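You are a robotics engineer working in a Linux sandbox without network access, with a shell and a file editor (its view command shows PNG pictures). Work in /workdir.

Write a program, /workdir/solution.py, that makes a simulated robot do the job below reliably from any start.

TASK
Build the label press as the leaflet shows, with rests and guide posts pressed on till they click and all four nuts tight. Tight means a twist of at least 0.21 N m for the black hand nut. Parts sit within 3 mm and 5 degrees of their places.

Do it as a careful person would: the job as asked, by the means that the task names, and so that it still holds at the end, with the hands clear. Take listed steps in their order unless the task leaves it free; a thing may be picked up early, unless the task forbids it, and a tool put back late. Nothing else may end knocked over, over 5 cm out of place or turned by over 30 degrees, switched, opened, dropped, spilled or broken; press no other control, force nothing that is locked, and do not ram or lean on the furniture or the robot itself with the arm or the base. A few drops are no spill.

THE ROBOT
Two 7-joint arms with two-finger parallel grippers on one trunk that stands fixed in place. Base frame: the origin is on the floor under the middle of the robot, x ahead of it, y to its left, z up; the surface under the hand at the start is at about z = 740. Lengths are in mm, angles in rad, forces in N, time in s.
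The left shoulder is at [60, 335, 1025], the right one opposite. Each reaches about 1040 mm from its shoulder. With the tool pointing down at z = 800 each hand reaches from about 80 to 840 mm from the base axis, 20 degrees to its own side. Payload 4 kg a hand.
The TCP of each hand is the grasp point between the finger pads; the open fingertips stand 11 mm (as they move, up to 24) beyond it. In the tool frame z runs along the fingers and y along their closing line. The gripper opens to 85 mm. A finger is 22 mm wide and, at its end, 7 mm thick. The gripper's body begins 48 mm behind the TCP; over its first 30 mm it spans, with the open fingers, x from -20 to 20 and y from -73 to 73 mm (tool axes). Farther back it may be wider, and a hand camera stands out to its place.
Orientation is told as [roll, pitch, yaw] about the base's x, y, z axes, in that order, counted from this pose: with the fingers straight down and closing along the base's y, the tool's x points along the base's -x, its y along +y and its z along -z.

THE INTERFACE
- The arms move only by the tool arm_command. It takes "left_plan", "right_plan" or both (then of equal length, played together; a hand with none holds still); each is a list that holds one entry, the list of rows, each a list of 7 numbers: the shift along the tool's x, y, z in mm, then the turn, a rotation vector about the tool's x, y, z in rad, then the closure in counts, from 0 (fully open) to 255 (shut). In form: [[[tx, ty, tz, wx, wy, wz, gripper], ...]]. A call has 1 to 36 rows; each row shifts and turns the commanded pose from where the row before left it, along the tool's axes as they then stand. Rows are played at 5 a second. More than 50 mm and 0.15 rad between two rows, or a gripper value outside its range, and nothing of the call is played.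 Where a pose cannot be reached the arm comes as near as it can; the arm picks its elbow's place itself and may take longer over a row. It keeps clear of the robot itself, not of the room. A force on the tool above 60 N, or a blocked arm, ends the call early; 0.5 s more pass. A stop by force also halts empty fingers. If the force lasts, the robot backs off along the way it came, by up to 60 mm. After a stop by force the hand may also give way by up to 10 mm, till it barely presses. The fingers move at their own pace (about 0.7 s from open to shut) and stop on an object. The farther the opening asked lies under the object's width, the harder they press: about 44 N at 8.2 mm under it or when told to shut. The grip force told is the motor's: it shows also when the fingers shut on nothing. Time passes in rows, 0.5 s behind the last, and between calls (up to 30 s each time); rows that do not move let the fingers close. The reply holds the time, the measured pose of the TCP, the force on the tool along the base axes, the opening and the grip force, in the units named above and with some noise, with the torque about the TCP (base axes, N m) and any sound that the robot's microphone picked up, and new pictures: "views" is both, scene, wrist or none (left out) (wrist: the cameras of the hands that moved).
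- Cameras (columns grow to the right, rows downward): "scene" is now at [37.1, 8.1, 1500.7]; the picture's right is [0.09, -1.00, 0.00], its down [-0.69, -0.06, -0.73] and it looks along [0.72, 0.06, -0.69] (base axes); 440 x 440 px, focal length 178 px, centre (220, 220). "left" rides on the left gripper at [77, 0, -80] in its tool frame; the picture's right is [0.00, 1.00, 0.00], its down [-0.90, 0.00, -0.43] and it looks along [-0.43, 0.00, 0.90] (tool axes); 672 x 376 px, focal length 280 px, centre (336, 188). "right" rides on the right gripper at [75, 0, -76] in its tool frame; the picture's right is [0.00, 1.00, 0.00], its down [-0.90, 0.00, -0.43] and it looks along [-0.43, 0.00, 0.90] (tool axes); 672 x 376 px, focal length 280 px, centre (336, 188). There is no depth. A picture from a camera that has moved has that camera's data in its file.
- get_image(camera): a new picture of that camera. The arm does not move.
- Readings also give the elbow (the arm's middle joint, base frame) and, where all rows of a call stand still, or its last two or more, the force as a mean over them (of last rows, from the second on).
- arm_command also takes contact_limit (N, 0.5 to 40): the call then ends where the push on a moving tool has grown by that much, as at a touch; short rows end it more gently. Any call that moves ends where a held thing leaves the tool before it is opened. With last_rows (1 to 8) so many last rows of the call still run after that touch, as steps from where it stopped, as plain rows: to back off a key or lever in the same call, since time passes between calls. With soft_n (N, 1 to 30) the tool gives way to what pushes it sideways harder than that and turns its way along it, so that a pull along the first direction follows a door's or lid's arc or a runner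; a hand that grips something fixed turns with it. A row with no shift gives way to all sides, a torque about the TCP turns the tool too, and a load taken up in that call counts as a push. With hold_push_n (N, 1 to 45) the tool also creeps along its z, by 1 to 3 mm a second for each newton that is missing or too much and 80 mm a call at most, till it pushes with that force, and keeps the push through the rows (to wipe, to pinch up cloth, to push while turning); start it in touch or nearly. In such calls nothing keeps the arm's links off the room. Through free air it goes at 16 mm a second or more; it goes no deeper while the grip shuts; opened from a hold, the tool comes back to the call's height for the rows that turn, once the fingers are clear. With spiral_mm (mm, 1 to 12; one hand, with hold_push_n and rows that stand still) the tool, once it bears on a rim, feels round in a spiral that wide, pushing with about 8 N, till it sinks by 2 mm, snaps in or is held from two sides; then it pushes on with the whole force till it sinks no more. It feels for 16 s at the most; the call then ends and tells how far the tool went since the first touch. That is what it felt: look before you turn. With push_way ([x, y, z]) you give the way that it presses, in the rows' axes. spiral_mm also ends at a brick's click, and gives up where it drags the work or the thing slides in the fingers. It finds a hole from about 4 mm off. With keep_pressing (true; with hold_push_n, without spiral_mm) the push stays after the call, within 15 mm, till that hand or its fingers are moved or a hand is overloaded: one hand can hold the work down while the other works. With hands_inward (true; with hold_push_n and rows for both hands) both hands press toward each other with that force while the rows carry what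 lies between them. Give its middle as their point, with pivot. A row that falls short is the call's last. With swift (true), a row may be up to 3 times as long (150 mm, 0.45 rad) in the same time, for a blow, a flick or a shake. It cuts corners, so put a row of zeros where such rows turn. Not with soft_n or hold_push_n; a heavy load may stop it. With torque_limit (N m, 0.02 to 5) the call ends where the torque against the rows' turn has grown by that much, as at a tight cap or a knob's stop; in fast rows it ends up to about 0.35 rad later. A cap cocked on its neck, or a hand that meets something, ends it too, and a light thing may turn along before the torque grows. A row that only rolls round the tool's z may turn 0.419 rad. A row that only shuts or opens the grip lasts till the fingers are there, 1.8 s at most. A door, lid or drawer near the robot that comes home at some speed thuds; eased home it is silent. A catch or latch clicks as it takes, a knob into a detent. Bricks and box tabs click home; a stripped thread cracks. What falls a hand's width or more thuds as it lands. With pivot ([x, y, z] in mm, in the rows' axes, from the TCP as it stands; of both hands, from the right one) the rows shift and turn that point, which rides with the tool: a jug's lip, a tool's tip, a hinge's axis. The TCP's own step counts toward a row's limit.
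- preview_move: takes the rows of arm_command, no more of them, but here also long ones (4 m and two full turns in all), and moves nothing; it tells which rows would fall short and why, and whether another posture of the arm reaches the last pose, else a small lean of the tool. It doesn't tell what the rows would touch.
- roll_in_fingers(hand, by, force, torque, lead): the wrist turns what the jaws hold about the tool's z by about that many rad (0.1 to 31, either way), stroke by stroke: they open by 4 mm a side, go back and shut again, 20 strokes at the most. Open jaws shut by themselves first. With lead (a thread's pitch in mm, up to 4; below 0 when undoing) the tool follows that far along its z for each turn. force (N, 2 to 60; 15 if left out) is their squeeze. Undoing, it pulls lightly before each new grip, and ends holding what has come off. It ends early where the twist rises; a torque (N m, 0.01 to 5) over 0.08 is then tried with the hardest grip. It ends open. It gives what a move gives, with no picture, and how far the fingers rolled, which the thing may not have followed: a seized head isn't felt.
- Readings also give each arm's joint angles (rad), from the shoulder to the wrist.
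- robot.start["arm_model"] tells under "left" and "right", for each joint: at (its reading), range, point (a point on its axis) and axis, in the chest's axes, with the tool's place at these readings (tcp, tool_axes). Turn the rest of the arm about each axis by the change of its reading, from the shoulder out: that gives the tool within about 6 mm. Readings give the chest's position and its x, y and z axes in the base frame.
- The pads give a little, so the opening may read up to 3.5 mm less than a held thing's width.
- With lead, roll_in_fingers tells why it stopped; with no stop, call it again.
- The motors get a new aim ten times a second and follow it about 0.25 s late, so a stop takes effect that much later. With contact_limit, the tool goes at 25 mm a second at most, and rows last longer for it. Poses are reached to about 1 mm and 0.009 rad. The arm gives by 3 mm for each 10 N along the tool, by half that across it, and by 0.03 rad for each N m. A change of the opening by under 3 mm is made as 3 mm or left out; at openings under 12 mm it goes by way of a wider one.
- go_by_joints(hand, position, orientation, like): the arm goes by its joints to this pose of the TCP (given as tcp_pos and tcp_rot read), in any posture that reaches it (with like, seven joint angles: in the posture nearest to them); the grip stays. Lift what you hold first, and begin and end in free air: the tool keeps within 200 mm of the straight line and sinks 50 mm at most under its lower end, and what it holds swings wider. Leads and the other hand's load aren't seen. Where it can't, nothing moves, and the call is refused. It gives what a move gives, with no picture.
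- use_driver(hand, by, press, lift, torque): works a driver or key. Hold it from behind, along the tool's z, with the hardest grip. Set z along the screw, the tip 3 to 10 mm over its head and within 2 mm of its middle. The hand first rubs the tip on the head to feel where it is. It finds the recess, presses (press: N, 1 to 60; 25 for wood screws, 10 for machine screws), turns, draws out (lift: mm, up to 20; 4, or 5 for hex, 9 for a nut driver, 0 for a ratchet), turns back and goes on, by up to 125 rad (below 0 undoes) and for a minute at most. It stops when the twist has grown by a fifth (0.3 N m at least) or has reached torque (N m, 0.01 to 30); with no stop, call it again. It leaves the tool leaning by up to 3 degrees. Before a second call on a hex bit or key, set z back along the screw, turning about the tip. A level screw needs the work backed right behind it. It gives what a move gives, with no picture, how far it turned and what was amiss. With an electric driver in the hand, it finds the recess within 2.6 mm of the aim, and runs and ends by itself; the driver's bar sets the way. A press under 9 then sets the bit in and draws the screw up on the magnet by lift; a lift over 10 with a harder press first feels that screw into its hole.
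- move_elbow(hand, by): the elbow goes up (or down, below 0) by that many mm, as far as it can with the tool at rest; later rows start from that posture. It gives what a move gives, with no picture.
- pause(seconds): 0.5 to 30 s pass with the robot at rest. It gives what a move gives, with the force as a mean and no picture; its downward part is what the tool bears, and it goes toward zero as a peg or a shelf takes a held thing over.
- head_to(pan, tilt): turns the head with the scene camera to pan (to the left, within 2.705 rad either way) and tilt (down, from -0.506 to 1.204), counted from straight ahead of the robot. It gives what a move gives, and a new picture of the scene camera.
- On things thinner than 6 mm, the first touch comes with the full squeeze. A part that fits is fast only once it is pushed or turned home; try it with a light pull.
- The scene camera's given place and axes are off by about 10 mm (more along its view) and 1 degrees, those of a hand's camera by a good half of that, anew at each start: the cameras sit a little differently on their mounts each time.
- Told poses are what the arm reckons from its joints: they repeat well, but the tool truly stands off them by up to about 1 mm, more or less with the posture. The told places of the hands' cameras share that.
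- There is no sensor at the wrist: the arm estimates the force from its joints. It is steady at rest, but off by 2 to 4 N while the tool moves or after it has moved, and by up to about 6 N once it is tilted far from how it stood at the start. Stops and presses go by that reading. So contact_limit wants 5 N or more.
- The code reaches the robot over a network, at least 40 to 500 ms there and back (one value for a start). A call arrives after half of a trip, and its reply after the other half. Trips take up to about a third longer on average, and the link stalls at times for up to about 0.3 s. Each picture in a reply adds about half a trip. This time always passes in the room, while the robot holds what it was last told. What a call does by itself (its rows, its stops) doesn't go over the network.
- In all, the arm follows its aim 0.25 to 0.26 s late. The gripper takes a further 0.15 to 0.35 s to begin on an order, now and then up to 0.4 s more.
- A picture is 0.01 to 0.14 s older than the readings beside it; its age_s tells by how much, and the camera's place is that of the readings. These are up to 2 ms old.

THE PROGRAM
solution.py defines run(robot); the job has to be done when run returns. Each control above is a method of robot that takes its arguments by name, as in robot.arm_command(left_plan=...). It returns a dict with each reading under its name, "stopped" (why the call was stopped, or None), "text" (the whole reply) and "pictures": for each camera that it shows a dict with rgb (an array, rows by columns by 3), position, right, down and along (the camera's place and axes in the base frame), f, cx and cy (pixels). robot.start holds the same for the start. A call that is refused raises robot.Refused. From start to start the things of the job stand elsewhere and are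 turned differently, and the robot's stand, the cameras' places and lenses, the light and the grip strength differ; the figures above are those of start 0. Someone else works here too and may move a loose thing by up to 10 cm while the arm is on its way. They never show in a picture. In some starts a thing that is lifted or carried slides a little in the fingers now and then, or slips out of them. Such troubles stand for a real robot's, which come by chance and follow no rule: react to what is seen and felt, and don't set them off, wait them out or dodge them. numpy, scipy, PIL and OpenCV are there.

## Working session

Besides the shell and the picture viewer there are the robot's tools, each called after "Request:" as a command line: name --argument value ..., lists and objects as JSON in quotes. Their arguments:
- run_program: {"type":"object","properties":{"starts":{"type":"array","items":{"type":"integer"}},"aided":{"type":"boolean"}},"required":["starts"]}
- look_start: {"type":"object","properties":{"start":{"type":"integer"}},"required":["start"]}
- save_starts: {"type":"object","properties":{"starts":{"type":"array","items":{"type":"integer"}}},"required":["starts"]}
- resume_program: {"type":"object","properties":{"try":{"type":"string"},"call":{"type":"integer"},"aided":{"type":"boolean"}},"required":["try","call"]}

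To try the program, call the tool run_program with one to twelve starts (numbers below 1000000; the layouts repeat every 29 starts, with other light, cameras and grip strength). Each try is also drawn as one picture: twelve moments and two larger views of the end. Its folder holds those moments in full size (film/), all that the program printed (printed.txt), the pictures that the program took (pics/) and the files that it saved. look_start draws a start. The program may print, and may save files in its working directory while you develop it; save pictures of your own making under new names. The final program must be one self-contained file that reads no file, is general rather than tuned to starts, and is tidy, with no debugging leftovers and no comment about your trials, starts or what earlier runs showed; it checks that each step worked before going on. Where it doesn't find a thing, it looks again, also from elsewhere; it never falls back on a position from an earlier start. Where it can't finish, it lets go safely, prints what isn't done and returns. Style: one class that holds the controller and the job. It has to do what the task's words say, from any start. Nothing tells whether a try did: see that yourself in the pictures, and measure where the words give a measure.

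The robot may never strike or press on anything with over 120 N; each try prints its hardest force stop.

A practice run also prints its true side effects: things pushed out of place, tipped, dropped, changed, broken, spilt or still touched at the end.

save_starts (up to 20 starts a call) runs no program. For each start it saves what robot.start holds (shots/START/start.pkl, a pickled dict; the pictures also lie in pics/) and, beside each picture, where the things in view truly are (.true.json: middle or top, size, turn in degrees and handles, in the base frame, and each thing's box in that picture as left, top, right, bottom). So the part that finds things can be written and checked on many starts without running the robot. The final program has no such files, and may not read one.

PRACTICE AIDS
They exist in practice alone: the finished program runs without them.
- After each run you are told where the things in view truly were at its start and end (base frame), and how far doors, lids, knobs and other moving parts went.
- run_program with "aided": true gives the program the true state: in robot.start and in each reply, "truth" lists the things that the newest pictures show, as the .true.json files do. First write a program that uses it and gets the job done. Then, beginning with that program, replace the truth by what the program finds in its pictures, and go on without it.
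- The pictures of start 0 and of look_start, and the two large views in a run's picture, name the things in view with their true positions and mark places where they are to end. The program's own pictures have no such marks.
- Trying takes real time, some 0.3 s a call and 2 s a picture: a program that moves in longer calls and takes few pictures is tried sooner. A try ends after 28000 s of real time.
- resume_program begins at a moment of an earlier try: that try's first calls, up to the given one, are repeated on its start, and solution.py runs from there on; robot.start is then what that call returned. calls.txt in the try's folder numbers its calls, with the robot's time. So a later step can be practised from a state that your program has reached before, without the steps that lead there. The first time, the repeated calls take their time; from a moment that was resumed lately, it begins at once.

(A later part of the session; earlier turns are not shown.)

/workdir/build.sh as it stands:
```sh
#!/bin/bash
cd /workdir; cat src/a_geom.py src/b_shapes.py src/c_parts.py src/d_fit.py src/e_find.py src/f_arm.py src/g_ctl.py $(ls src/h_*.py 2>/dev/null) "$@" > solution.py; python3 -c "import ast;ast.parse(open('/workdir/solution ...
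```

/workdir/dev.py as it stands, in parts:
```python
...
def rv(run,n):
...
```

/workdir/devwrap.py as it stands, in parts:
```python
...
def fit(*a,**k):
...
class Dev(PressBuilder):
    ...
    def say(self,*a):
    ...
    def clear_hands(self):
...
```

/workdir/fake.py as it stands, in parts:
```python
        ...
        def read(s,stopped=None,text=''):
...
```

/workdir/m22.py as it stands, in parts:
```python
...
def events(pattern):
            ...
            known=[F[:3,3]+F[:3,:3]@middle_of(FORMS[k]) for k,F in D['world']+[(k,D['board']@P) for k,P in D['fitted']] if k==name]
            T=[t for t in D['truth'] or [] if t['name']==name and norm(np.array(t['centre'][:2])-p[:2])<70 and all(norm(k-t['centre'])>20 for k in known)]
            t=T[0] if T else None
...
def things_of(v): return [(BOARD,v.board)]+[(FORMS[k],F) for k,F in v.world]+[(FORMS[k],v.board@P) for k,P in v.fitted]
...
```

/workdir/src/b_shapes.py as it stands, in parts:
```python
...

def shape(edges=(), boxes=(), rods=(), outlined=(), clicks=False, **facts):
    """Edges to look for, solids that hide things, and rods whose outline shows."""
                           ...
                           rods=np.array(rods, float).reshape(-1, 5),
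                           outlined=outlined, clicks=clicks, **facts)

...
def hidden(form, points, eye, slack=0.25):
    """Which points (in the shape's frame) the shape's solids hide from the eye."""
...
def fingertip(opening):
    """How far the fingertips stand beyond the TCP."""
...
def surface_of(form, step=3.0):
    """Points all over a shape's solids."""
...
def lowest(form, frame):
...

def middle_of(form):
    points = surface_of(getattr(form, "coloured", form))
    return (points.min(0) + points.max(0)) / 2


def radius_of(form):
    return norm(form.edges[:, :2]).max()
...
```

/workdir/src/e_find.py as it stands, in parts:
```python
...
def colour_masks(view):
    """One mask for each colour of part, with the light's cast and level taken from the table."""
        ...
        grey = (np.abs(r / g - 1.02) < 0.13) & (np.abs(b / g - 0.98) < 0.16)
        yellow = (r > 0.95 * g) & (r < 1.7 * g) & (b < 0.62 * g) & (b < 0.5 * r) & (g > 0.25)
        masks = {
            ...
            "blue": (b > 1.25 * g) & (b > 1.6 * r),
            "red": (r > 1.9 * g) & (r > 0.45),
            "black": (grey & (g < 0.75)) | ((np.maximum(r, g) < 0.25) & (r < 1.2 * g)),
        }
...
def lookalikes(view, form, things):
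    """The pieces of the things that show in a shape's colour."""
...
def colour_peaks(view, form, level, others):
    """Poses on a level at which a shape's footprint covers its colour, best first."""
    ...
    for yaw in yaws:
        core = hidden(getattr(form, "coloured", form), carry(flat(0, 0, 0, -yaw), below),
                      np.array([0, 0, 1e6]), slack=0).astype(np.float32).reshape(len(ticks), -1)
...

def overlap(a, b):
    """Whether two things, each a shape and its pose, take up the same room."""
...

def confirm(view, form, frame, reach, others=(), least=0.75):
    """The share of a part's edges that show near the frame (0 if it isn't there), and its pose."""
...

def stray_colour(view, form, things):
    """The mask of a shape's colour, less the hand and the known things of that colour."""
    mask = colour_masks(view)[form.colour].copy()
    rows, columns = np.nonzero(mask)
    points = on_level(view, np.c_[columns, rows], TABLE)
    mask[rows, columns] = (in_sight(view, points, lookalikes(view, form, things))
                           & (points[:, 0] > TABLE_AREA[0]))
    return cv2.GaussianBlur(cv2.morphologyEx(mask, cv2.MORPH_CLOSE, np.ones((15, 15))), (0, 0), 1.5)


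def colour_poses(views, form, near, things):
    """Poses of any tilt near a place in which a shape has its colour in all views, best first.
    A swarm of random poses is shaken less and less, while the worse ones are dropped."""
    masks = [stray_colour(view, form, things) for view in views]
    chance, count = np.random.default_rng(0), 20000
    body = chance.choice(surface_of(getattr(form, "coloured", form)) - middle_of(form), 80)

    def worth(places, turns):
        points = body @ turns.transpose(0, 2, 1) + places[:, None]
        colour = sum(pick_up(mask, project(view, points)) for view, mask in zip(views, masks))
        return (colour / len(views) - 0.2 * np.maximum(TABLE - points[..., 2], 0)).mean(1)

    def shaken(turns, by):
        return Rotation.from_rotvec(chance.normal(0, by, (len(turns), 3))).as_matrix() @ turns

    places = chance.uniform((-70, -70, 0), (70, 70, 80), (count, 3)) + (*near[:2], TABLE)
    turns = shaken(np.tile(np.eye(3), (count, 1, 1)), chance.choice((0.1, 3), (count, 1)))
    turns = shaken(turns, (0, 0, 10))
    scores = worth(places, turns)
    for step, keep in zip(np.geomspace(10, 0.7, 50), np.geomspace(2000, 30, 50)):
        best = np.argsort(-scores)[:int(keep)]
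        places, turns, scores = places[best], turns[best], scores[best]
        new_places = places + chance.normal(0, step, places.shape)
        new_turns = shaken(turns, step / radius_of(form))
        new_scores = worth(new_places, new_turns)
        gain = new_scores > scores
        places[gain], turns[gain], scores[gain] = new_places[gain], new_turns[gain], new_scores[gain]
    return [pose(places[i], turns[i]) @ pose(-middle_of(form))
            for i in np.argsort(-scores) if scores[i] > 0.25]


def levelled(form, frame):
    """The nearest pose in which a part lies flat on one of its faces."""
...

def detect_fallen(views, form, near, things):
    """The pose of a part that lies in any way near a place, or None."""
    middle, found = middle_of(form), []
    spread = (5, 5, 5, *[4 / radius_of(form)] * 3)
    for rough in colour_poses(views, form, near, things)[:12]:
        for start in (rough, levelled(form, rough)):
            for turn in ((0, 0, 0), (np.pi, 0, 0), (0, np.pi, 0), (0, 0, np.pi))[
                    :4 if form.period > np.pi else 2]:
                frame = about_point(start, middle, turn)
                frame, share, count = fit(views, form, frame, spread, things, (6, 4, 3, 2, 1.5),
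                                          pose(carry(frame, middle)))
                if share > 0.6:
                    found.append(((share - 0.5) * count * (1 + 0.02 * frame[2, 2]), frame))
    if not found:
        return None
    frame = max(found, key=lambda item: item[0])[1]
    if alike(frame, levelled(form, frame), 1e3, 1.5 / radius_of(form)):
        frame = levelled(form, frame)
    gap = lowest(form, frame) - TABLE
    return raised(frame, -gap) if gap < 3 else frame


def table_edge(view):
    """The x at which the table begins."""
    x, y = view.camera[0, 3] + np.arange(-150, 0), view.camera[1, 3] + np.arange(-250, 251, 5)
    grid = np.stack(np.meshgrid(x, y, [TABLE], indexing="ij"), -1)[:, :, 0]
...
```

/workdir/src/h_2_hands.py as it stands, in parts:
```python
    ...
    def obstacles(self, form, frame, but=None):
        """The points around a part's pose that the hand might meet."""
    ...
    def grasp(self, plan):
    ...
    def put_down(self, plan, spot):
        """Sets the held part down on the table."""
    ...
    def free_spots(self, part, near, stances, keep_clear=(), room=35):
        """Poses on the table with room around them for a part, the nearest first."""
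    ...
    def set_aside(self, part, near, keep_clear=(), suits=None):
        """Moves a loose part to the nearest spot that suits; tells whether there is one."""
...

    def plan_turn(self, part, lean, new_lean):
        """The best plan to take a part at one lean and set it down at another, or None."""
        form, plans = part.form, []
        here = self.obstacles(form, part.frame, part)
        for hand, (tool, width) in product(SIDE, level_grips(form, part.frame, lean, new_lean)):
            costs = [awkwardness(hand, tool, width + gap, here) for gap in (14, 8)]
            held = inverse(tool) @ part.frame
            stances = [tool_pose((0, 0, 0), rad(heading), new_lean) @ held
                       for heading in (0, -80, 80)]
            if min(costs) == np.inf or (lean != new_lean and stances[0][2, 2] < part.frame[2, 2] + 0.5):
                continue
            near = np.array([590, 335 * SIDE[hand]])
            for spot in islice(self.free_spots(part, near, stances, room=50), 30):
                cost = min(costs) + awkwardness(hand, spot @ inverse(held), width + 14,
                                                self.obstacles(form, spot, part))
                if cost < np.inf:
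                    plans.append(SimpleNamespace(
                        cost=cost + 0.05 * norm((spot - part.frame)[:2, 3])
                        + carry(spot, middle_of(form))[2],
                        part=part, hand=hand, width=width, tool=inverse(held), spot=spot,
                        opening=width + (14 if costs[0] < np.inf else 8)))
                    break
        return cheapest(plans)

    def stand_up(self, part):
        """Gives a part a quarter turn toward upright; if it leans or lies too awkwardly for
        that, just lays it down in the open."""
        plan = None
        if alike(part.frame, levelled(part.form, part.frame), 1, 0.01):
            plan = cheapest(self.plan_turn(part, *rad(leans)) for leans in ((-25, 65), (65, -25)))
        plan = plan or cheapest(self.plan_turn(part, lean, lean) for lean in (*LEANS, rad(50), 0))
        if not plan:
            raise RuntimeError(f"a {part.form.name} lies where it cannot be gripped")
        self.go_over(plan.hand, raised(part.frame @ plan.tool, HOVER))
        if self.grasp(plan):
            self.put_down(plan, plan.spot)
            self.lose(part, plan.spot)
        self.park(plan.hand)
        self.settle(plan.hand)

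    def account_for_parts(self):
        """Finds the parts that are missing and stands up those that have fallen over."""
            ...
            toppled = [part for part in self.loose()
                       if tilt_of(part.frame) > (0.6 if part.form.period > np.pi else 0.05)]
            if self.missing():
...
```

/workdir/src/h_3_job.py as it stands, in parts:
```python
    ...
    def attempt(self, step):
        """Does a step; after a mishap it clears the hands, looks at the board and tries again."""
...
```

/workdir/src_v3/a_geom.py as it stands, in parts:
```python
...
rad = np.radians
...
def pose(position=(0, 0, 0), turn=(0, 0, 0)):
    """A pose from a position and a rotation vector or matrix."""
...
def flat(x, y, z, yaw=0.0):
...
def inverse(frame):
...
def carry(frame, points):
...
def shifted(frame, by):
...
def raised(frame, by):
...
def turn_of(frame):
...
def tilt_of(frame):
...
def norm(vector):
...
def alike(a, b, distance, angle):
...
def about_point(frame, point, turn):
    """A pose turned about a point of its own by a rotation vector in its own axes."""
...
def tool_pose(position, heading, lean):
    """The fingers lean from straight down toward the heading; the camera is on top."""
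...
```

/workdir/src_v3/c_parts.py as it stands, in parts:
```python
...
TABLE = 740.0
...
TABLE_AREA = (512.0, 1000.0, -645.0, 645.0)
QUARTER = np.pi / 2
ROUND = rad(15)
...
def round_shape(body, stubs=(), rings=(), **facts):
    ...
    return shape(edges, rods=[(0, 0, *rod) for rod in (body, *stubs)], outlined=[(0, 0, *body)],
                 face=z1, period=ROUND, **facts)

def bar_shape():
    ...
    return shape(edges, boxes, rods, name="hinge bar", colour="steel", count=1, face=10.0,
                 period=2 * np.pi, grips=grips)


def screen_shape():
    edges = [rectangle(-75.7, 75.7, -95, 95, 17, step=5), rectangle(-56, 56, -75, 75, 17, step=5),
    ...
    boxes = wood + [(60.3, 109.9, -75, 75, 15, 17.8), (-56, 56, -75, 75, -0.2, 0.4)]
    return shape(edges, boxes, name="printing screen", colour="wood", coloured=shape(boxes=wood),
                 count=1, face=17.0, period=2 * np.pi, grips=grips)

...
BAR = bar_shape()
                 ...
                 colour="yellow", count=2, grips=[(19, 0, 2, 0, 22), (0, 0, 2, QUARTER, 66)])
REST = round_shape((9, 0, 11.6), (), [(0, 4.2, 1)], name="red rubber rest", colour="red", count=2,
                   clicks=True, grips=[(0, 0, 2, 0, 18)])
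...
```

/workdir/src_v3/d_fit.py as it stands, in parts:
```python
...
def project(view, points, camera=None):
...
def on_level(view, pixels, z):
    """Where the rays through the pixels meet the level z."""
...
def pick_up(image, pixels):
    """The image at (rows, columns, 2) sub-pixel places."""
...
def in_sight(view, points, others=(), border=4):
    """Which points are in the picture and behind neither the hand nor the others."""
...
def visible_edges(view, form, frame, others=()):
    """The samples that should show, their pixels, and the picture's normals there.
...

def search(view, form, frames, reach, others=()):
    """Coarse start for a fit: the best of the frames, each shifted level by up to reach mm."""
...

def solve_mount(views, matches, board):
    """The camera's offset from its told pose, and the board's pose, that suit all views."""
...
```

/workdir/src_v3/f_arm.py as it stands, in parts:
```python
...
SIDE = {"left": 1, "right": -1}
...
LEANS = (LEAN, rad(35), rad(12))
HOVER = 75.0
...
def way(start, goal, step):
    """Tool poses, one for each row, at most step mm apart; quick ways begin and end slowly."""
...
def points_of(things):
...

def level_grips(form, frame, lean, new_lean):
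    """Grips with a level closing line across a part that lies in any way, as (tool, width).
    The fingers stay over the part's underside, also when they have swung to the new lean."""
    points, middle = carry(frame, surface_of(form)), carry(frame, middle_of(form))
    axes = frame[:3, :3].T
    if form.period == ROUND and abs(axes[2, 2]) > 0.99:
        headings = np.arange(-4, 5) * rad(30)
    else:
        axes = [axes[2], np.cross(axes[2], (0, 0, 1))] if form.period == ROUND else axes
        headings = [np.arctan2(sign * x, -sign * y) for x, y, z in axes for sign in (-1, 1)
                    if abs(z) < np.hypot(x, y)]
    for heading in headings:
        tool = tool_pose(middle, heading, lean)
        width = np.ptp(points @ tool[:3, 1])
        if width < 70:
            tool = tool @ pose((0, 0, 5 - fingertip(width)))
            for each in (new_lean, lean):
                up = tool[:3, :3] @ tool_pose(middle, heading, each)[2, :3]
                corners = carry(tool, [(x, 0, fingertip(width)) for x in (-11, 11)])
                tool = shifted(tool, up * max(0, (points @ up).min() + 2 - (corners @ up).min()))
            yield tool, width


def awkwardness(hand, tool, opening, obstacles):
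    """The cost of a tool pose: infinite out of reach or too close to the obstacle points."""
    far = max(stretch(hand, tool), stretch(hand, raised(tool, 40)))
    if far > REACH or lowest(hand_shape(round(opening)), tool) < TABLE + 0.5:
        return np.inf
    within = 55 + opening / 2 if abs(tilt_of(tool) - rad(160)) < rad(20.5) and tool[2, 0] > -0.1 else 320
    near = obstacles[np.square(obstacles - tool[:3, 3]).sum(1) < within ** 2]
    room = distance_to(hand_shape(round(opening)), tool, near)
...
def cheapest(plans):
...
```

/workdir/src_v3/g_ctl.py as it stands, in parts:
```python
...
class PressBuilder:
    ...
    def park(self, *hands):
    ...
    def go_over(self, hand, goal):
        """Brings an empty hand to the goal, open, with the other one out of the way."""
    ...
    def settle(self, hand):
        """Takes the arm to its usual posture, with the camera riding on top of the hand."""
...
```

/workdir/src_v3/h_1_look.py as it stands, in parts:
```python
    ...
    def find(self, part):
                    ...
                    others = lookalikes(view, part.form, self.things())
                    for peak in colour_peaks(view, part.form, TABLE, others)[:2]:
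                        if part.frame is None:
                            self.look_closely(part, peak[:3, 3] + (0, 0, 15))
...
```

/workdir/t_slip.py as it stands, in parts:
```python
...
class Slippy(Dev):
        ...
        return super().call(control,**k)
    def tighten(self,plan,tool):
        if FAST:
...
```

View /workdir/v/a.png

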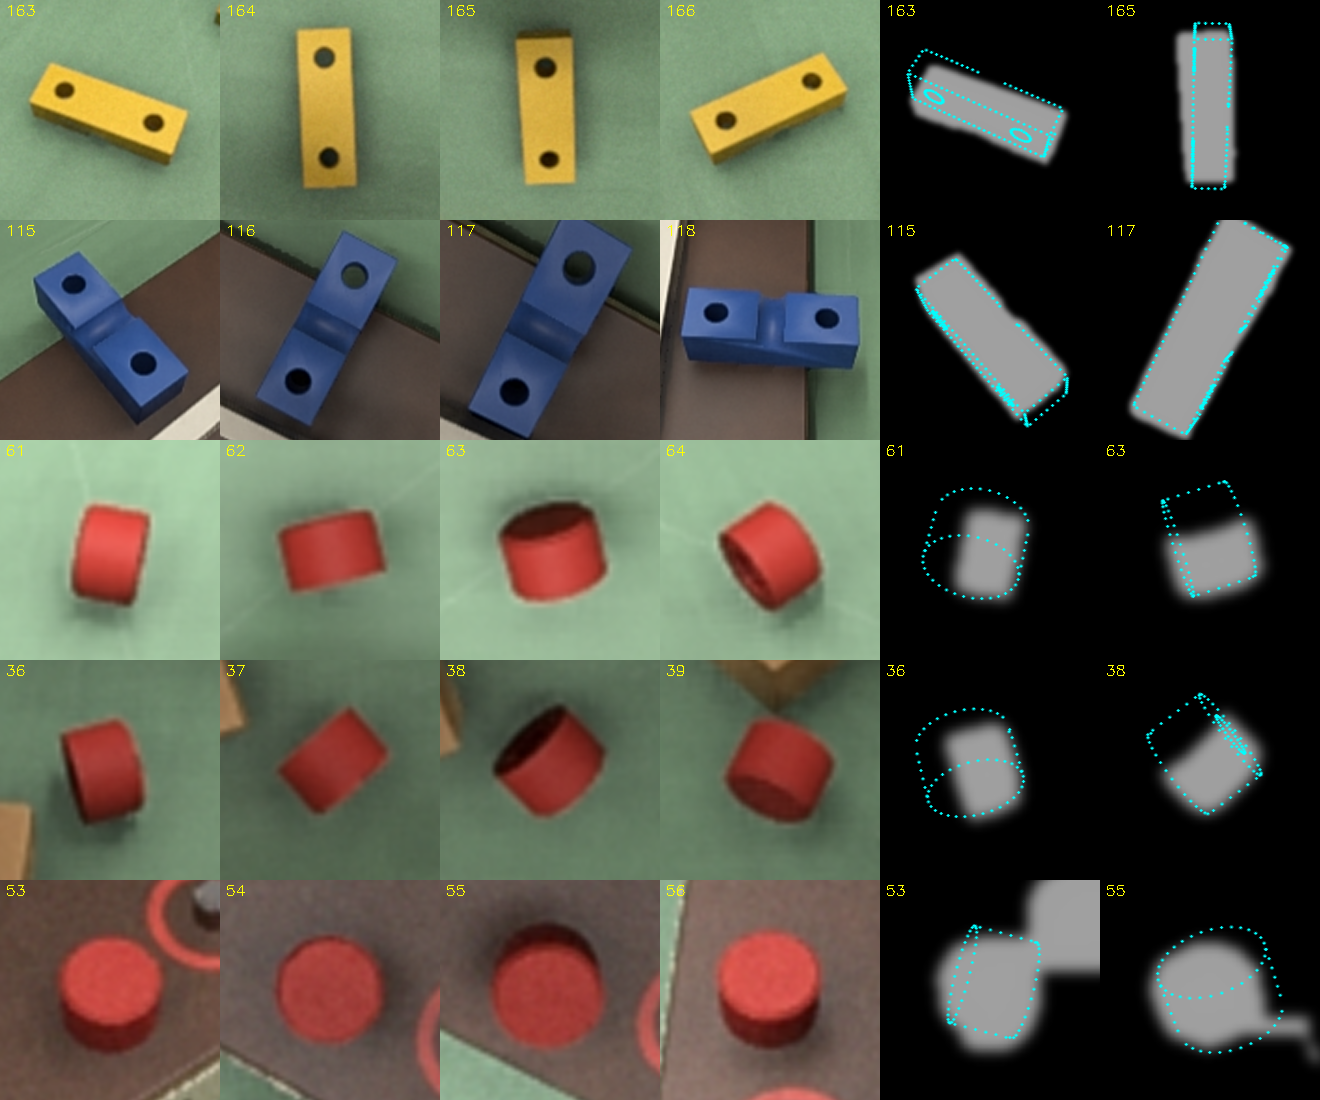

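```bash
cd /workdir && python3 - <<'E'
def sub(f,a,b):
    s=open(f).read(); assert s.count(a)==1,(f,a,s.count(a)); open(f,'w').write(s.replace(a,b))
f='src/e_find.py'
s=open(f).read()
a=s.index('def stray_colour'); b=s.index('def levelled'); c=s.index('def detect_fallen'); d=s.index('def table_edge')
new1='''def stray_colour(view, form, things):
    """The mask of a shape's colour, less the hand and the known things of that colour."""
    mask = colour_masks(view)[form.colour].copy()
    rows, columns = np.nonzero(mask)
    points = on_level(view, np.c_[columns, rows], TABLE)
    mask[rows, columns] = (in_sight(view, points, lookalikes(view, form, things))
                           & (points[:, 0] > TABLE_AREA[0]))
    return cv2.GaussianBlur(cv2.morphologyEx(mask, cv2.MORPH_CLOSE, np.ones((5, 5))), (0, 0), 1.5)


def edge_match(view, points, tangents):
    """How well the picture's edges run along the tangents at the points: -0.5 to 1."""
    if view.tensor is None:
        dx, dy = (cv2.Sobel(view.image, cv2.CV_32F, *way) / 4 for way in ((1, 0), (0, 1)))
        tensor = np.dstack([(dx * dx).sum(2), (dx * dy).sum(2), (dy * dy).sum(2)])
        tensor /= (tensor[..., :1] + tensor[..., 2:]) + (4 * view.grain) ** 2
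        view.tensor = cv2.GaussianBlur(tensor, (0, 0), 1.0)
    pixels = project(view, points)
    ty, tx = np.moveaxis(project(view, points + tangents) - pixels, -1, 0)[::-1]
    xx, xy, yy = np.moveaxis(pick_up(view.tensor, pixels), -1, 0)
    across = (xx * ty * ty - 2 * xy * tx * ty + yy * tx * tx) / (tx * tx + ty * ty + 1e-9)
    return 1.5 * across - 0.5 * (xx + yy)


def likely_poses(views, form, near, things):
    """Poses of any tilt near a place that suit a shape's colour and edges, best first.
    A swarm of random poses is shaken less and less, while the worse ones are dropped."""
    masks = [stray_colour(view, form, things) for view in views]
    chance, count, middle = np.random.default_rng(0), 20000, middle_of(form)
    body = chance.choice(inside_of(getattr(form, "coloured", form)), 60) - middle
    edges = chance.choice(form.edges, 80, False, form.edges[:, 7] / form.edges[:, 7].sum())

    def worth(places, turns, with_edges):
        axes = turns.transpose(0, 2, 1)
        points = body @ axes + places[:, None]
        score = -SINK * np.maximum(TABLE - points[..., 2], 0).mean(1)
        for view, mask in zip(views, masks):
            score += pick_up(mask, project(view, points)).mean(1) / len(views)
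            if with_edges:
                eyes = (view.camera[:3, 3] - places)[:, None] @ turns + middle
                shows = ~hidden(form, np.tile(edges[:, :3], (len(places), 1)),
                                np.repeat(eyes[:, 0], len(edges), 0)).reshape(len(places), -1)
                match = edge_match(view, (edges[:, :3] - middle) @ axes + places[:, None],
                                   edges[:, 3:6] @ axes)
                score += EW * (shows * (match - 0.1)).mean(1) / len(views)
        return score

    def shaken(turns, by):
        return Rotation.from_rotvec(chance.normal(0, by, (len(turns), 3))).as_matrix() @ turns

    places = chance.uniform((-50, -50, 0), (50, 50, 80), (count, 3)) + (*near[:2], TABLE)
    turns = shaken(np.tile(np.eye(3), (count, 1, 1)), chance.choice((0.1, 3), (count, 1)))
    turns = shaken(turns, (0, 0, 10))
    for with_edges, steps, keeps in ((False, (10, 2), (3000, 500)), (True, (3, 0.4), (500, 40))):
        scores = worth(places, turns, with_edges)
        for step, keep in zip(np.geomspace(*steps, 40), np.geomspace(*keeps, 40)):
            best = np.argsort(-scores)[:int(keep)]
            places, turns, scores = places[best], turns[best], scores[best]
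            new_places = places + chance.normal(0, step / 2, places.shape)
            new_turns = shaken(turns, step / radius_of(form))
            new_scores = worth(new_places, new_turns, with_edges)
            gain = new_scores > scores
            places[gain], turns[gain] = new_places[gain], new_turns[gain]
            scores[gain] = new_scores[gain]
    return [pose(places[i], turns[i]) @ pose(-middle) for i in np.argsort(-scores) if scores[i] > 0.3]
colour_poses = likely_poses
SINK, EW = 0.5, 1.5


'''
new2='''def detect_fallen(views, form, near, things):
    """The pose of a part that lies in any way near a place, or None."""
    middle, starts, found = middle_of(form), [], []
    spread = (5, 5, 5, *[4 / radius_of(form)] * 3)
    turns = [(0, 0, 0), (np.pi, 0, 0), (0, np.pi, 0), (0, 0, np.pi)]
    turns += [np.eye(3)[axis] * sign * QUARTER for axis in (0, 1) for sign in (-1, 1)]
    for rough in likely_poses(views, form, near, things):
        if len(starts) < 60 and not any(alike(rough, start, 2, 2 / radius_of(form)) for start in starts):
            starts += [about_point(start, middle, turn)
                       for start in (rough, levelled(form, rough)) for turn in turns]
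    for start in starts:
        frame, share, count = fit(views, form, start, spread, things, (4, 3, 2, 1.5),
                                  pose(carry(start, middle)))
        if share > 0.7 and lowest(form, frame) > TABLE - 2.5:
            found.append(((share - 0.6) * count * (1 + 0.02 * frame[2, 2]), frame))
    if not found:
        return None
    frame = max(found, key=lambda item: item[0])[1]
    if alike(frame, levelled(form, frame), 1e3, 1.5 / radius_of(form)):
        frame = levelled(form, frame)
    gap = lowest(form, frame) - TABLE
    return raised(frame, -gap) if gap < 3 else frame


'''
open(f,'w').write(s[:a]+new1+s[b:c]+new2+s[d:])
sub(f,'''yellow = (r > 0.95 * g) &''','''yellow = (r > 0.85 * g) &''')
sub(f,'''"red": (r > 1.9 * g) & (r > 0.45),''','''"red": (r > 1.9 * g) & (r > 0.15),''')
sub(f,'''(np.maximum(r, g) < 0.25)''','''(np.maximum(r, g) < 0.3)''')
sub('src/b_shapes.py','''def radius_of(form):''','''def inside_of(form):
    """Points a little under the surface of a shape's solids."""
    return np.vstack([points - np.clip(points - middle_of(piece), -5, 5) * 0.3
                      for piece in pieces_of(form) for points in [surface_of(piece)]])


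def radius_of(form):''')
sub('src/c_parts.py','[(0, 4.2, 1)]','[(0, 4.7, 1)]')
E
export OMP_NUM_THREADS=1; time python3 m22.py '019_*' | tail -40
```

```text
BAD 019_start101 v138 bar    true ([847.0, -308.0, 759.0], 0) None 5s
BAD 019_start102 v86 rest   true None got [707. -68. 762.] tilt 90 share 0.58 3s
62 of 64 min share [0.71, 0.73, 0.77, 0.78, 0.79, 0.8, 0.8, 0.8]
real	2m15.572s
user	4m18.239s
sys	0m3.827s
```

```bash
cd /workdir && python3 m23.py 101:138 018_start9:47 102:86 2>&1 | tail -3
```

```text
                  ~~~~~~^^^^^
  File "<string>", line 14, in events
KeyError: 'truth'
```

```bash
cd /workdir && sed -i "s/D\['truth'\] or \[\]/D.get('truth') or []/" m22.py && python3 m23.py 101:138 018_start9:47 102:86 2>&1 | tail -3
```

```text
(no output)
```

View /workdir/v/a.png

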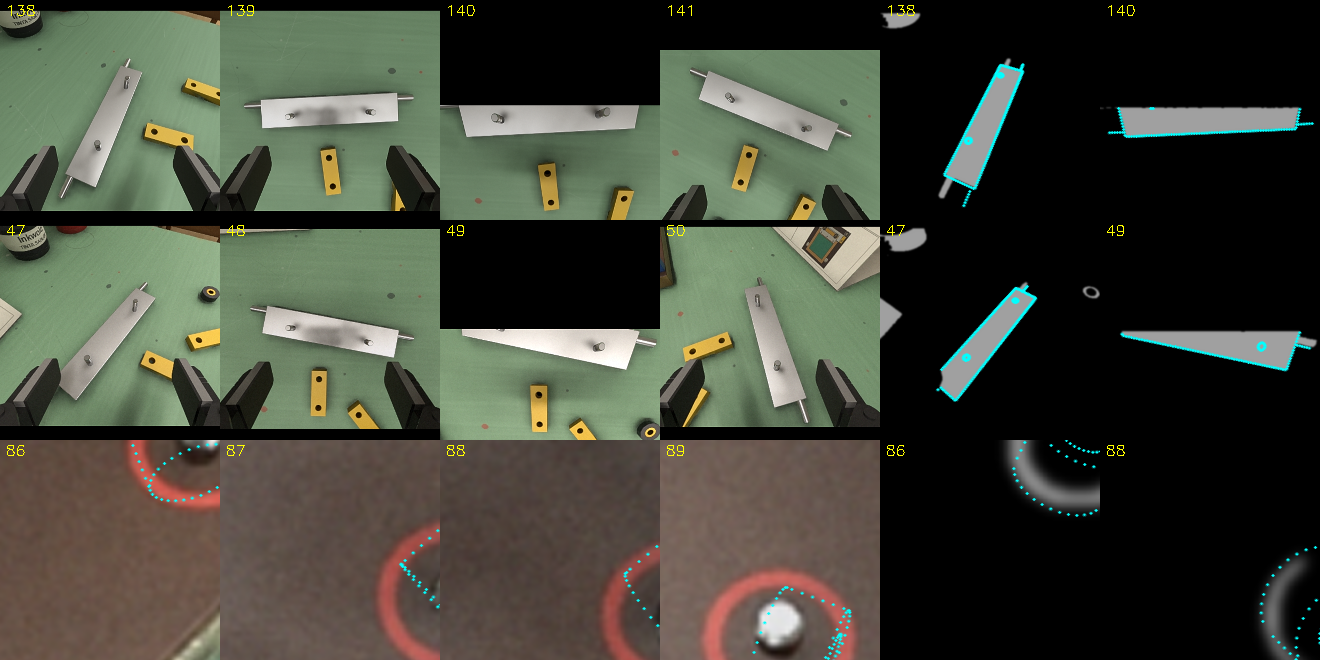

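```bash
cd /workdir && cat > /tmp/a.py <<'E'
exec(open('/workdir/m22.py').read().split("if __name__")[0])
_f=fit; L=[]
def fit(*a,**k):
    r=_f(*a,**k); L.append(r); return r
for run,n,p in (('019_start101',138,(847,-305,755)),('018_start9',47,(854,-309,755))):
    L.clear(); views=[rv(run,n+k) for k in range(4)]
    detect_fallen(views,BAR,np.array(p),things_of(views[0]))
    for F,s,c in sorted(L,key=lambda r:-r[1])[:5]: print(F[:3,3],np.degrees(turn_of(F)),round(s,2),round(c),round(lowest(BAR,F),1))
    print(len(L))
E
python3 /tmp/a.py
```

```text
[ 846.88 -309.05  759.86] [-177.95   -8.52   -0.6 ] 0.98 224 722.0
[ 846.87 -308.99  759.83] [-178.36   -8.51   -0.66] 0.97 224 722.3
[ 847.06 -308.91  759.37] [-178.75   -8.53    1.06] 0.97 224 722.3
[ 846.81 -308.95  759.85] [-178.65   -8.51   -1.2 ] 0.97 224 722.6
[ 846.79 -308.96  760.02] [-178.64   -8.51   -1.34] 0.97 224 722.8
64
[ 852.83 -308.36  758.31] [179.13 -13.82   4.07] 0.99 224 721.8
[ 853.16 -308.4   757.67] [179.32 -13.83   1.24] 0.99 224 721.5
[ 852.76 -308.35  758.45] [179.15 -13.81   4.66] 0.99 224 722.0
[ 853.15 -308.4   757.73] [179.31 -13.83   1.37] 0.99 224 721.5
[ 853.17 -308.4   757.66] [179.32 -13.83   1.2 ] 0.99 224 721.5
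64
```

```bash
cd /workdir && cat m15.py | head -40; grep -n "distance_to" src/*.py | cut -c1-140
```

```text
from tr import *
import sys
ims=[]
for s in (1,2,3,4,5,6,7,9,10,11,12,14):
    run=f'016_start{s}'; T=truth(s); row=[]
    for n in (6,7,8,14,15,16):
        v=rv(run,n)
        for f,F in T:
            oth=[(BOARD,v.board)]+[(g,G) for g,G in T if G is not F]
            if not shows_whole(v,f,F,oth): continue
            G,sh,_=refit(v,f,F,5,oth); cs=colour_share(v,f,G,oth)
            pk=colour_peaks(v,f,TABLE+f.face,[(BOARD,v.board)])
            d=min([norm((p-F)[:2,3]) for p in pk],default=99)
            if sh<0.8 or cs<0.25 or d>6+0.15*radius_of(f):
                row.append(f'v{n} {f.name.split()[-1]} sh{sh:.2f} c{cs:.2f} d{d:.0f}')
                im=zoom(v,F[:3,3],max(22,1.3*radius_of(f)),220,[(f,G)]); cv2.putText(im,f's{s}',(5,35),0,0.5,(0,255,255),1); ims.append(im)
    print(s,len(T),row,flush=True)
sheet(ims[:30],6)
src/b_shapes.py:152:def distance_to(form, frame, points):
src/e_find.py:101:    return any(distance_to(*one, carry(frame, 0.8 * surface_of(form) + 0.2 * middle_of(form))) < -0.5
src/f_arm.py:121:    room = distance_to(hand_shape(round(opening)), tool, near)
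src/h_2_hands.py:95:                    distance_to(*thing, points) > room for thing in things):
src/h_3_job.py:29:            distance_to(BOARD, board, carry(part.frame, surface_of(part.form))) < room
```

```bash
cd /workdir && python3 - <<'E'
def sub(f,a,b):
    s=open(f).read(); assert s.count(a)==1,(f,a,s.count(a)); open(f,'w').write(s.replace(a,b))
def cut(f,a,b,new):
    s=open(f).read(); i=s.index(a); j=s.index(b,i) if b else len(s); open(f,'w').write(s[:i]+new+s[j:])
cut('src/b_shapes.py','def distance_to(',None,'''def distances_to(form, frame, points):
    """How far each point is from a shape's solids; below zero inside them."""
    points = carry(inverse(frame), points)[:, None]
    boxes, rods = form.boxes, form.rods
    beyond_box = np.maximum(boxes[:, ::2] - points, points - boxes[:, 1::2])
    beyond_rod = np.dstack([norm(points[..., :2] - rods[:, :2]) - rods[:, 2],
                            np.maximum(rods[:, 3] - points[..., 2], points[..., 2] - rods[:, 4])])
    return np.hstack([norm(np.maximum(beyond, 0)) + np.minimum(beyond.max(2), 0)
                      for beyond in (beyond_box, beyond_rod)]).min(1)


def distance_to(form, frame, points):
    return distances_to(form, frame, points).min(initial=1e3)


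def overlap(a, b):
    """Whether two things, each a shape and its pose, take up much the same room."""
    return any((distances_to(*one, carry(frame, inside_of(form))) < 0).mean() > 0.15
               for one, (form, frame) in ((a, b), (b, a)))


''')
cut('src/b_shapes.py','def middle_of(','def radius_of','''def body_of(form):
    """The main solids of a shape, which have its colour."""
    return getattr(form, "body", form)


def middle_of(form):
    points = surface_of(body_of(form))
    return (points.min(0) + points.max(0)) / 2


def inside_of(form):
    """Points a little under the surface of a shape's body."""
    return np.vstack([points - 0.3 * np.clip(points - middle_of(piece), -5, 5)
                      for piece in pieces_of(body_of(form)) for points in [surface_of(piece)]])


''')
sub('src/c_parts.py','coloured=shape(boxes=wood)','body=shape(boxes=wood)')
sub('src/c_parts.py','''                 period=2 * np.pi, grips=grips)


def screen''','''                 body=shape(boxes=boxes[0]), period=2 * np.pi, grips=grips)


def screen''')
sub('src/c_parts.py','''                 face=z1, period=ROUND, **facts)''','''                 body=shape(rods=(0, 0, *body)), face=z1, period=ROUND, **facts)''')
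f='src/e_find.py'
sub(f,'surface_of(getattr(form, "coloured", form))\n    points = points[~','surface_of(body_of(form))\n    points = points[~')
sub(f,'hidden(getattr(form, "coloured", form), carry(','hidden(body_of(form), carry(')
cut(f,'def overlap(','def confirm','')
cut(f,'def edge_match(','def levelled','''def likely_poses(views, form, near, things):
    """Poses of any tilt near a place that suit a shape's colour and edges, best first.
    A swarm of random poses is shaken less and less, while the worse ones are dropped."""
    masks = [stray_colour(view, form, things) for view in views]
    chance, count, middle = np.random.default_rng(0), 20000, middle_of(form)
    body = chance.choice(inside_of(form), 60) - middle
    edges = chance.choice(form.edges, 80, False, form.edges[:, 7] / form.edges[:, 7].sum())

    def worth(places, turns, with_edges):
        axes, places = turns.transpose(0, 2, 1), places[:, None]
        points, total = body @ axes + places, 0
        for view, mask in zip(views, masks):
            total += pick_up(mask, project(view, points)).mean(1)
            if with_edges:
                eyes = ((view.camera[:3, 3] - places) @ turns + middle).repeat(len(edges), 1)
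                behind = hidden(form, np.tile(edges[:, :3], (len(turns), 1)), np.vstack(eyes))
                match = edge_match(view, (edges[:, :3] - middle) @ axes + places,
                                   edges[:, 3:6] @ axes)
                total += 1.5 * (~behind.reshape(match.shape) * (match - 0.1)).mean(1)
        return total / len(views) - 0.5 * np.maximum(TABLE - points[..., 2], 0).mean(1)

    def shaken(turns, by):
        return Rotation.from_rotvec(chance.normal(0, by, (len(turns), 3))).as_matrix() @ turns

    places = chance.uniform((-50, -50, 0), (50, 50, 80), (count, 3)) + (*near[:2], TABLE)
    tilts = chance.choice((0.1, 3 if form.tumbles else 0.4), (count, 1))
    turns = shaken(shaken(np.tile(np.eye(3), (count, 1, 1)), tilts), (0, 0, 10))
    for with_edges, steps, keeps in ((False, (10, 2), (3000, 500)), (True, (3, 0.4), (500, 40))):
        scores = worth(places, turns, with_edges)
        for step, keep in zip(np.geomspace(*steps, 40), np.geomspace(*keeps, 40)):
            best = np.argsort(-scores)[:int(keep)]
            places, turns, scores = places[best], turns[best], scores[best]
            new_places = places + chance.normal(0, step / 2, places.shape)
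            new_turns = shaken(turns, step / radius_of(form))
            new_scores = worth(new_places, new_turns, with_edges)
            gain = new_scores > scores
            places[gain], turns[gain] = new_places[gain], new_turns[gain]
            scores[gain] = new_scores[gain]
    return [pose(places[i], turns[i]) @ pose(-middle)
            for i in np.argsort(-scores) if scores[i] > 0.3]


''')
cut(f,'def detect_fallen(','def table_edge','''def detect_fallen(views, form, near, things):
    """The pose of a part that lies in any way near a place, or None."""
    middle, size, starts, found = middle_of(form), radius_of(form), [], []
    turns = [(0, 0, 0), (0, 0, 2)]
    if form.tumbles:
        turns = [(0, 0, 0), (2, 0, 0), (1, 0, 0), (-1, 0, 0), (0, 1, 0), (0, -1, 0)]
    for rough in likely_poses(views, form, near, things):
        if len(starts) < 48 and not any(alike(rough, start, 2, 2 / size) for start in starts):
            starts += [about_point(start, middle, QUARTER * np.array(turn))
                       for start in (rough, levelled(form, rough)) for turn in turns]
    for start in starts:
        frame, share, count = fit(views, form, start, (5, 5, 5, *[4 / size] * 3), things,
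                                  about=pose(carry(start, middle)))
        if (share > 0.7 and lowest(form, frame) > TABLE - 3
                and not any(overlap((form, frame), thing) for thing in things)):
            found.append(((share - 0.6) * count * (1 + 0.02 * frame[2, 2]), frame))
    if not found:
        return None
    frame = max(found, key=lambda item: item[0])[1]
    if alike(frame, levelled(form, frame), 1e3, 1.5 / size):
        frame = levelled(form, frame)
    gap = lowest(form, frame) - TABLE
    return raised(frame, -gap) if gap < 3 else frame


''')
sub('src/b_shapes.py','outlined=(), clicks=False, **facts):','outlined=(), clicks=False, tumbles=True, **facts):')
sub('src/b_shapes.py','outlined=outlined, clicks=clicks, **facts)','outlined=outlined, clicks=clicks, tumbles=tumbles, **facts)')
sub('src/c_parts.py','body=shape(boxes=boxes[0]), period=2 * np.pi, grips=grips)','body=shape(boxes=boxes[0]), period=2 * np.pi, tumbles=False, grips=grips)')
sub('src/c_parts.py','count=1, face=17.0, period=2 * np.pi, grips=grips)','count=1, face=17.0, period=2 * np.pi, tumbles=False, grips=grips)')
sub('src/h_2_hands.py','(0.6 if part.form.period > np.pi else 0.05)','(0.05 if part.form.tumbles else 0.6)')
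cut('src/d_fit.py','def search(','def solve_mount','''def edge_match(view, points, tangents):
    """How well the picture's edges run along the tangents at the points, from -0.5 to 1."""
    if view.tensor is None:
        dx, dy = (cv2.Sobel(view.image, cv2.CV_32F, *way) / 4 for way in ((1, 0), (0, 1)))
        tensor = np.dstack([(dx * dx).sum(2), (dx * dy).sum(2), (dy * dy).sum(2)])
        tensor /= (tensor[..., :1] + tensor[..., 2:]) + (4 * view.grain) ** 2
        view.tensor = cv2.GaussianBlur(tensor, (0, 0), 1.0)
    pixels = project(view, points)
    tx, ty = np.moveaxis(project(view, points + tangents) - pixels, 2, 0)
    xx, xy, yy = np.moveaxis(pick_up(view.tensor, pixels), 2, 0)
    across = (xx * ty * ty - 2 * xy * tx * ty + yy * tx * tx) / (tx * tx + ty * ty + 1e-9)
    return 1.5 * across - 0.5 * (xx + yy)


def search(view, form, frames, reach, others=()):
    """Coarse start for a fit: the best of the frames, each shifted level by up to reach mm."""
    best, best_score = frames[0], -np.inf
    for frame in frames:
        edges = visible_edges(view, form, frame, others)[0]
        if len(edges) < 6:
            continue
        edges = edges[::1 + len(edges) // 150]
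        points, weights = carry(frame, edges[:, :3]), edges[:, 7]
        step = 1.6 * norm(points.mean(0) - view.camera[:3, 3]) / view.f
        ticks = np.arange(-int(reach / step), int(reach / step) + 1) * step
        shifts = np.array([(x, y, 0) for x in ticks for y in ticks])
        match = edge_match(view, points + shifts[:, None], edges[:, 3:6] @ frame[:3, :3].T)
        scores = match @ weights / (weights.sum() + 10)
        if scores.max() > best_score:
            best, best_score = shifted(frame, shifts[scores.argmax()]), scores.max()
    return best


''')
cut('src/f_arm.py','def level_grips(','def awkwardness','''def level_grips(form, frame, lean, new_lean):
    """Grips with a level closing line across a part that lies in any way: the tool's pose, the
    width, and how far off the middle it is. The fingers stay over the part's underside, also
    when they have swung to the new lean."""
    points, middle = carry(frame, surface_of(body_of(form))), carry(frame, middle_of(form))
    axes = frame[:3, :3].T
    if form.period == ROUND and abs(axes[2, 2]) > 0.99:
        headings = np.arange(-4, 5) * rad(30)
    else:
        axes = [axes[2], np.cross(axes[2], (0, 0, 1))] if form.period == ROUND else axes
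        headings = [np.arctan2(sign * x, -sign * y) for x, y, z in axes for sign in (-1, 1)
                    if abs(z) < np.hypot(x, y)]
    for heading, aside in product(headings, (0, -0.15, 0.15, -0.3, 0.3)):
        level = flat(*middle, heading)
        along, across, heights = carry(inverse(level), points).T
        width, off = np.ptp(across), aside * np.ptp(along)
        if width < 70:
            heights = heights[np.abs(along - off) < 11]
            tool = tool_pose(carry(level, (off, 0, (heights.min() + heights.max()) / 2)), heading, lean)
            tool = tool @ pose((0, 0, 5 - fingertip(width)))
            for each in (new_lean, lean):
                up = tool[:3, :3] @ tool_pose(middle, heading, each)[2, :3]
                corners = carry(tool, [(x, 0, fingertip(width)) for x in (-11, 11)])
                tool = shifted(tool, up * max(0, (points @ up).min() + 2 - (corners @ up).min()))
            yield tool, width, abs(aside)


''')
sub('src/f_arm.py','''    within = 55 + opening / 2 if abs(tilt_of(tool) - rad(160)) < rad(20.5) and tool[2, 0] > -0.1 else 320
''','''    camera_high = tilt_of(tool) > rad(139) and tool[2, 0] > -0.1
    within = 55 + opening / 2 if camera_high else 320
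''')
cut('src/h_2_hands.py','    def plan_turn(','    def account_for_parts','''    def plan_turn(self, part, lean, new_lean):
        """The best plan to take a part at one lean and set it down at another, or None."""
        form, plans = part.form, []
        here = self.obstacles(form, part.frame, part)
        for hand, gap, (tool, width, aside) in product(
                SIDE, (14, 8), level_grips(form, part.frame, lean, new_lean)):
            held = inverse(tool) @ part.frame
            stance = tool_pose((0, 0, 0), 0, new_lean) @ held
            if lean == new_lean or stance[2, 2] > part.frame[2, 2] + 0.5:
                height = carry(stance, middle_of(form))[2] - lowest(form, stance)
                plans.append(SimpleNamespace(
                    cost=awkwardness(hand, tool, width + gap, here) - gap + 30 * aside + height,
                    part=part, hand=hand, width=width, opening=width + gap, tool=inverse(held),
                    stances=[flat(0, 0, 0, rad(turn)) @ stance for turn in (0, -80, 80)]))
        for plan in sorted((plan for plan in plans if plan.cost < np.inf), key=lambda p: p.cost):
            near = np.array([610, 335 * SIDE[plan.hand]])
            for plan.spot in islice(self.free_spots(part, near, plan.stances, room=50), 30):
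                if awkwardness(plan.hand, plan.spot @ plan.tool, plan.opening,
                               self.obstacles(form, plan.spot, part)) < np.inf:
                    return plan
        return None

    def stand_up(self, part):
        """Gives a part a quarter turn toward upright. If it leans or lies too awkwardly for
        that, just lays it down in the open, or else takes a neighbour out of the way."""
        plan = None
        if alike(part.frame, levelled(part.form, part.frame), 1, 0.01):
            plan = cheapest(self.plan_turn(part, *rad(leans)) for leans in ((-25, 65), (65, -25)))
        plan = plan or cheapest(self.plan_turn(part, lean, lean) for lean in (*LEANS, rad(50), 0))
        if not plan:
            return self.make_room(part)
        self.go_over(plan.hand, raised(part.frame @ plan.tool, HOVER))
        if self.grasp(plan):
            self.put_down(plan, plan.spot)
            self.lose(part, plan.spot)
        self.park(plan.hand)
        self.settle(plan.hand)

    def make_room(self, part):
        """Sets aside the nearest of the loose parts that stand close to this one."""
        def gap(other):
            return distance_to(part.form, part.frame, points_of([(other.form, other.frame)]))

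        for other in sorted(self.loose(), key=gap):
            if (other is not part and gap(other) < 30 and tilt_of(other.frame) < 0.05
                    and self.set_aside(other, other.frame[:3, 3])):
                return
        self.lose(part, part.frame)
        raise RuntimeError(f"a {part.form.name} lies where it cannot be gripped")

''')
sub('src/h_1_look.py','''                    for peak in colour_peaks(view, part.form, TABLE, others)[:2]:
''','''                    peaks = colour_peaks(view, part.form, TABLE, others)[:3]
                    for peak in sorted(peaks, key=lambda peak: norm(peak[:3, 3] - spots[0])):
''')
sub('t_slip.py','''    def tighten(self''','''    def attempt(self,step):
        seen=[]
        def guarded():
            try: step()
            except RuntimeError as e:
                if 'slipped' not in str(e) and str(e) in seen: raise KeyError(str(e))
                seen.append(str(e)); raise
        try: super().attempt(guarded)
        except (KeyError,RuntimeError) as e:
            self.say('GIVEN UP',e); self.clear_hands()
            self.parts=[p for p in self.parts if p.place is not None or (p.frame is not None and tilt_of(p.frame)<0.05)]
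            self.gave=getattr(self,'gave',0)+1
            if self.gave>2: raise
    def tighten(self''')
E
sed -i 's/colour_poses/likely_poses/' m23.py; export OMP_NUM_THREADS=1; time python3 m22.py '019_*' | tail; python3 m15.py | tail -12
```

```text
BAD 019_start101 v138 bar    true ([847.0, -308.0, 759.0], 0) None 5s
63 of 64 min share [0.72, 0.73, 0.77, 0.78, 0.78, 0.79, 0.8, 0.8]
1 15 ['v6 nut sh0.92 c0.46 d11', 'v7 post sh0.94 c0.22 d2', 'v14 nut sh0.93 c0.46 d10']
2 15 ['v6 nut sh0.92 c0.39 d9', 'v14 nut sh0.94 c0.45 d12']
3 14 ['v6 nut sh0.92 c0.42 d80']
4 15 ['v6 nut sh0.92 c0.46 d478', 'v6 nut sh0.92 c0.49 d523', 'v7 post sh0.92 c0.24 d2']
5 15 ['v6 nut sh0.92 c0.42 d455', 'v7 post sh0.95 c0.25 d1', 'v14 nut sh0.92 c0.42 d11', 'v14 nut sh0.94 c0.43 d10']
6 15 ['v6 nut sh0.94 c0.45 d97', 'v6 nut sh0.92 c0.47 d56']
7 15 ['v7 post sh0.78 c0.31 d0', 'v14 nut sh0.92 c0.47 d9', 'v15 post sh0.80 c0.58 d2']
9 15 ['v6 nut sh0.93 c0.47 d94', 'v7 rest sh0.73 c0.32 d1', 'v7 post sh0.97 c0.25 d2']
10 15 ['v6 post sh0.95 c0.24 d2', 'v6 nut sh0.93 c0.42 d11', 'v7 post sh0.91 c0.24 d2', 'v14 nut sh0.93 c0.45 d11']
11 15 ['v6 nut sh0.87 c0.43 d11']
12 15 ['v6 nut sh0.94 c0.48 d80']
14 15 ['v6 nut sh0.93 c0.46 d43', 'v14 nut sh0.93 c0.44 d10']
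real	1m52.597s
user	3m37.332s
sys	0m3.382s
```

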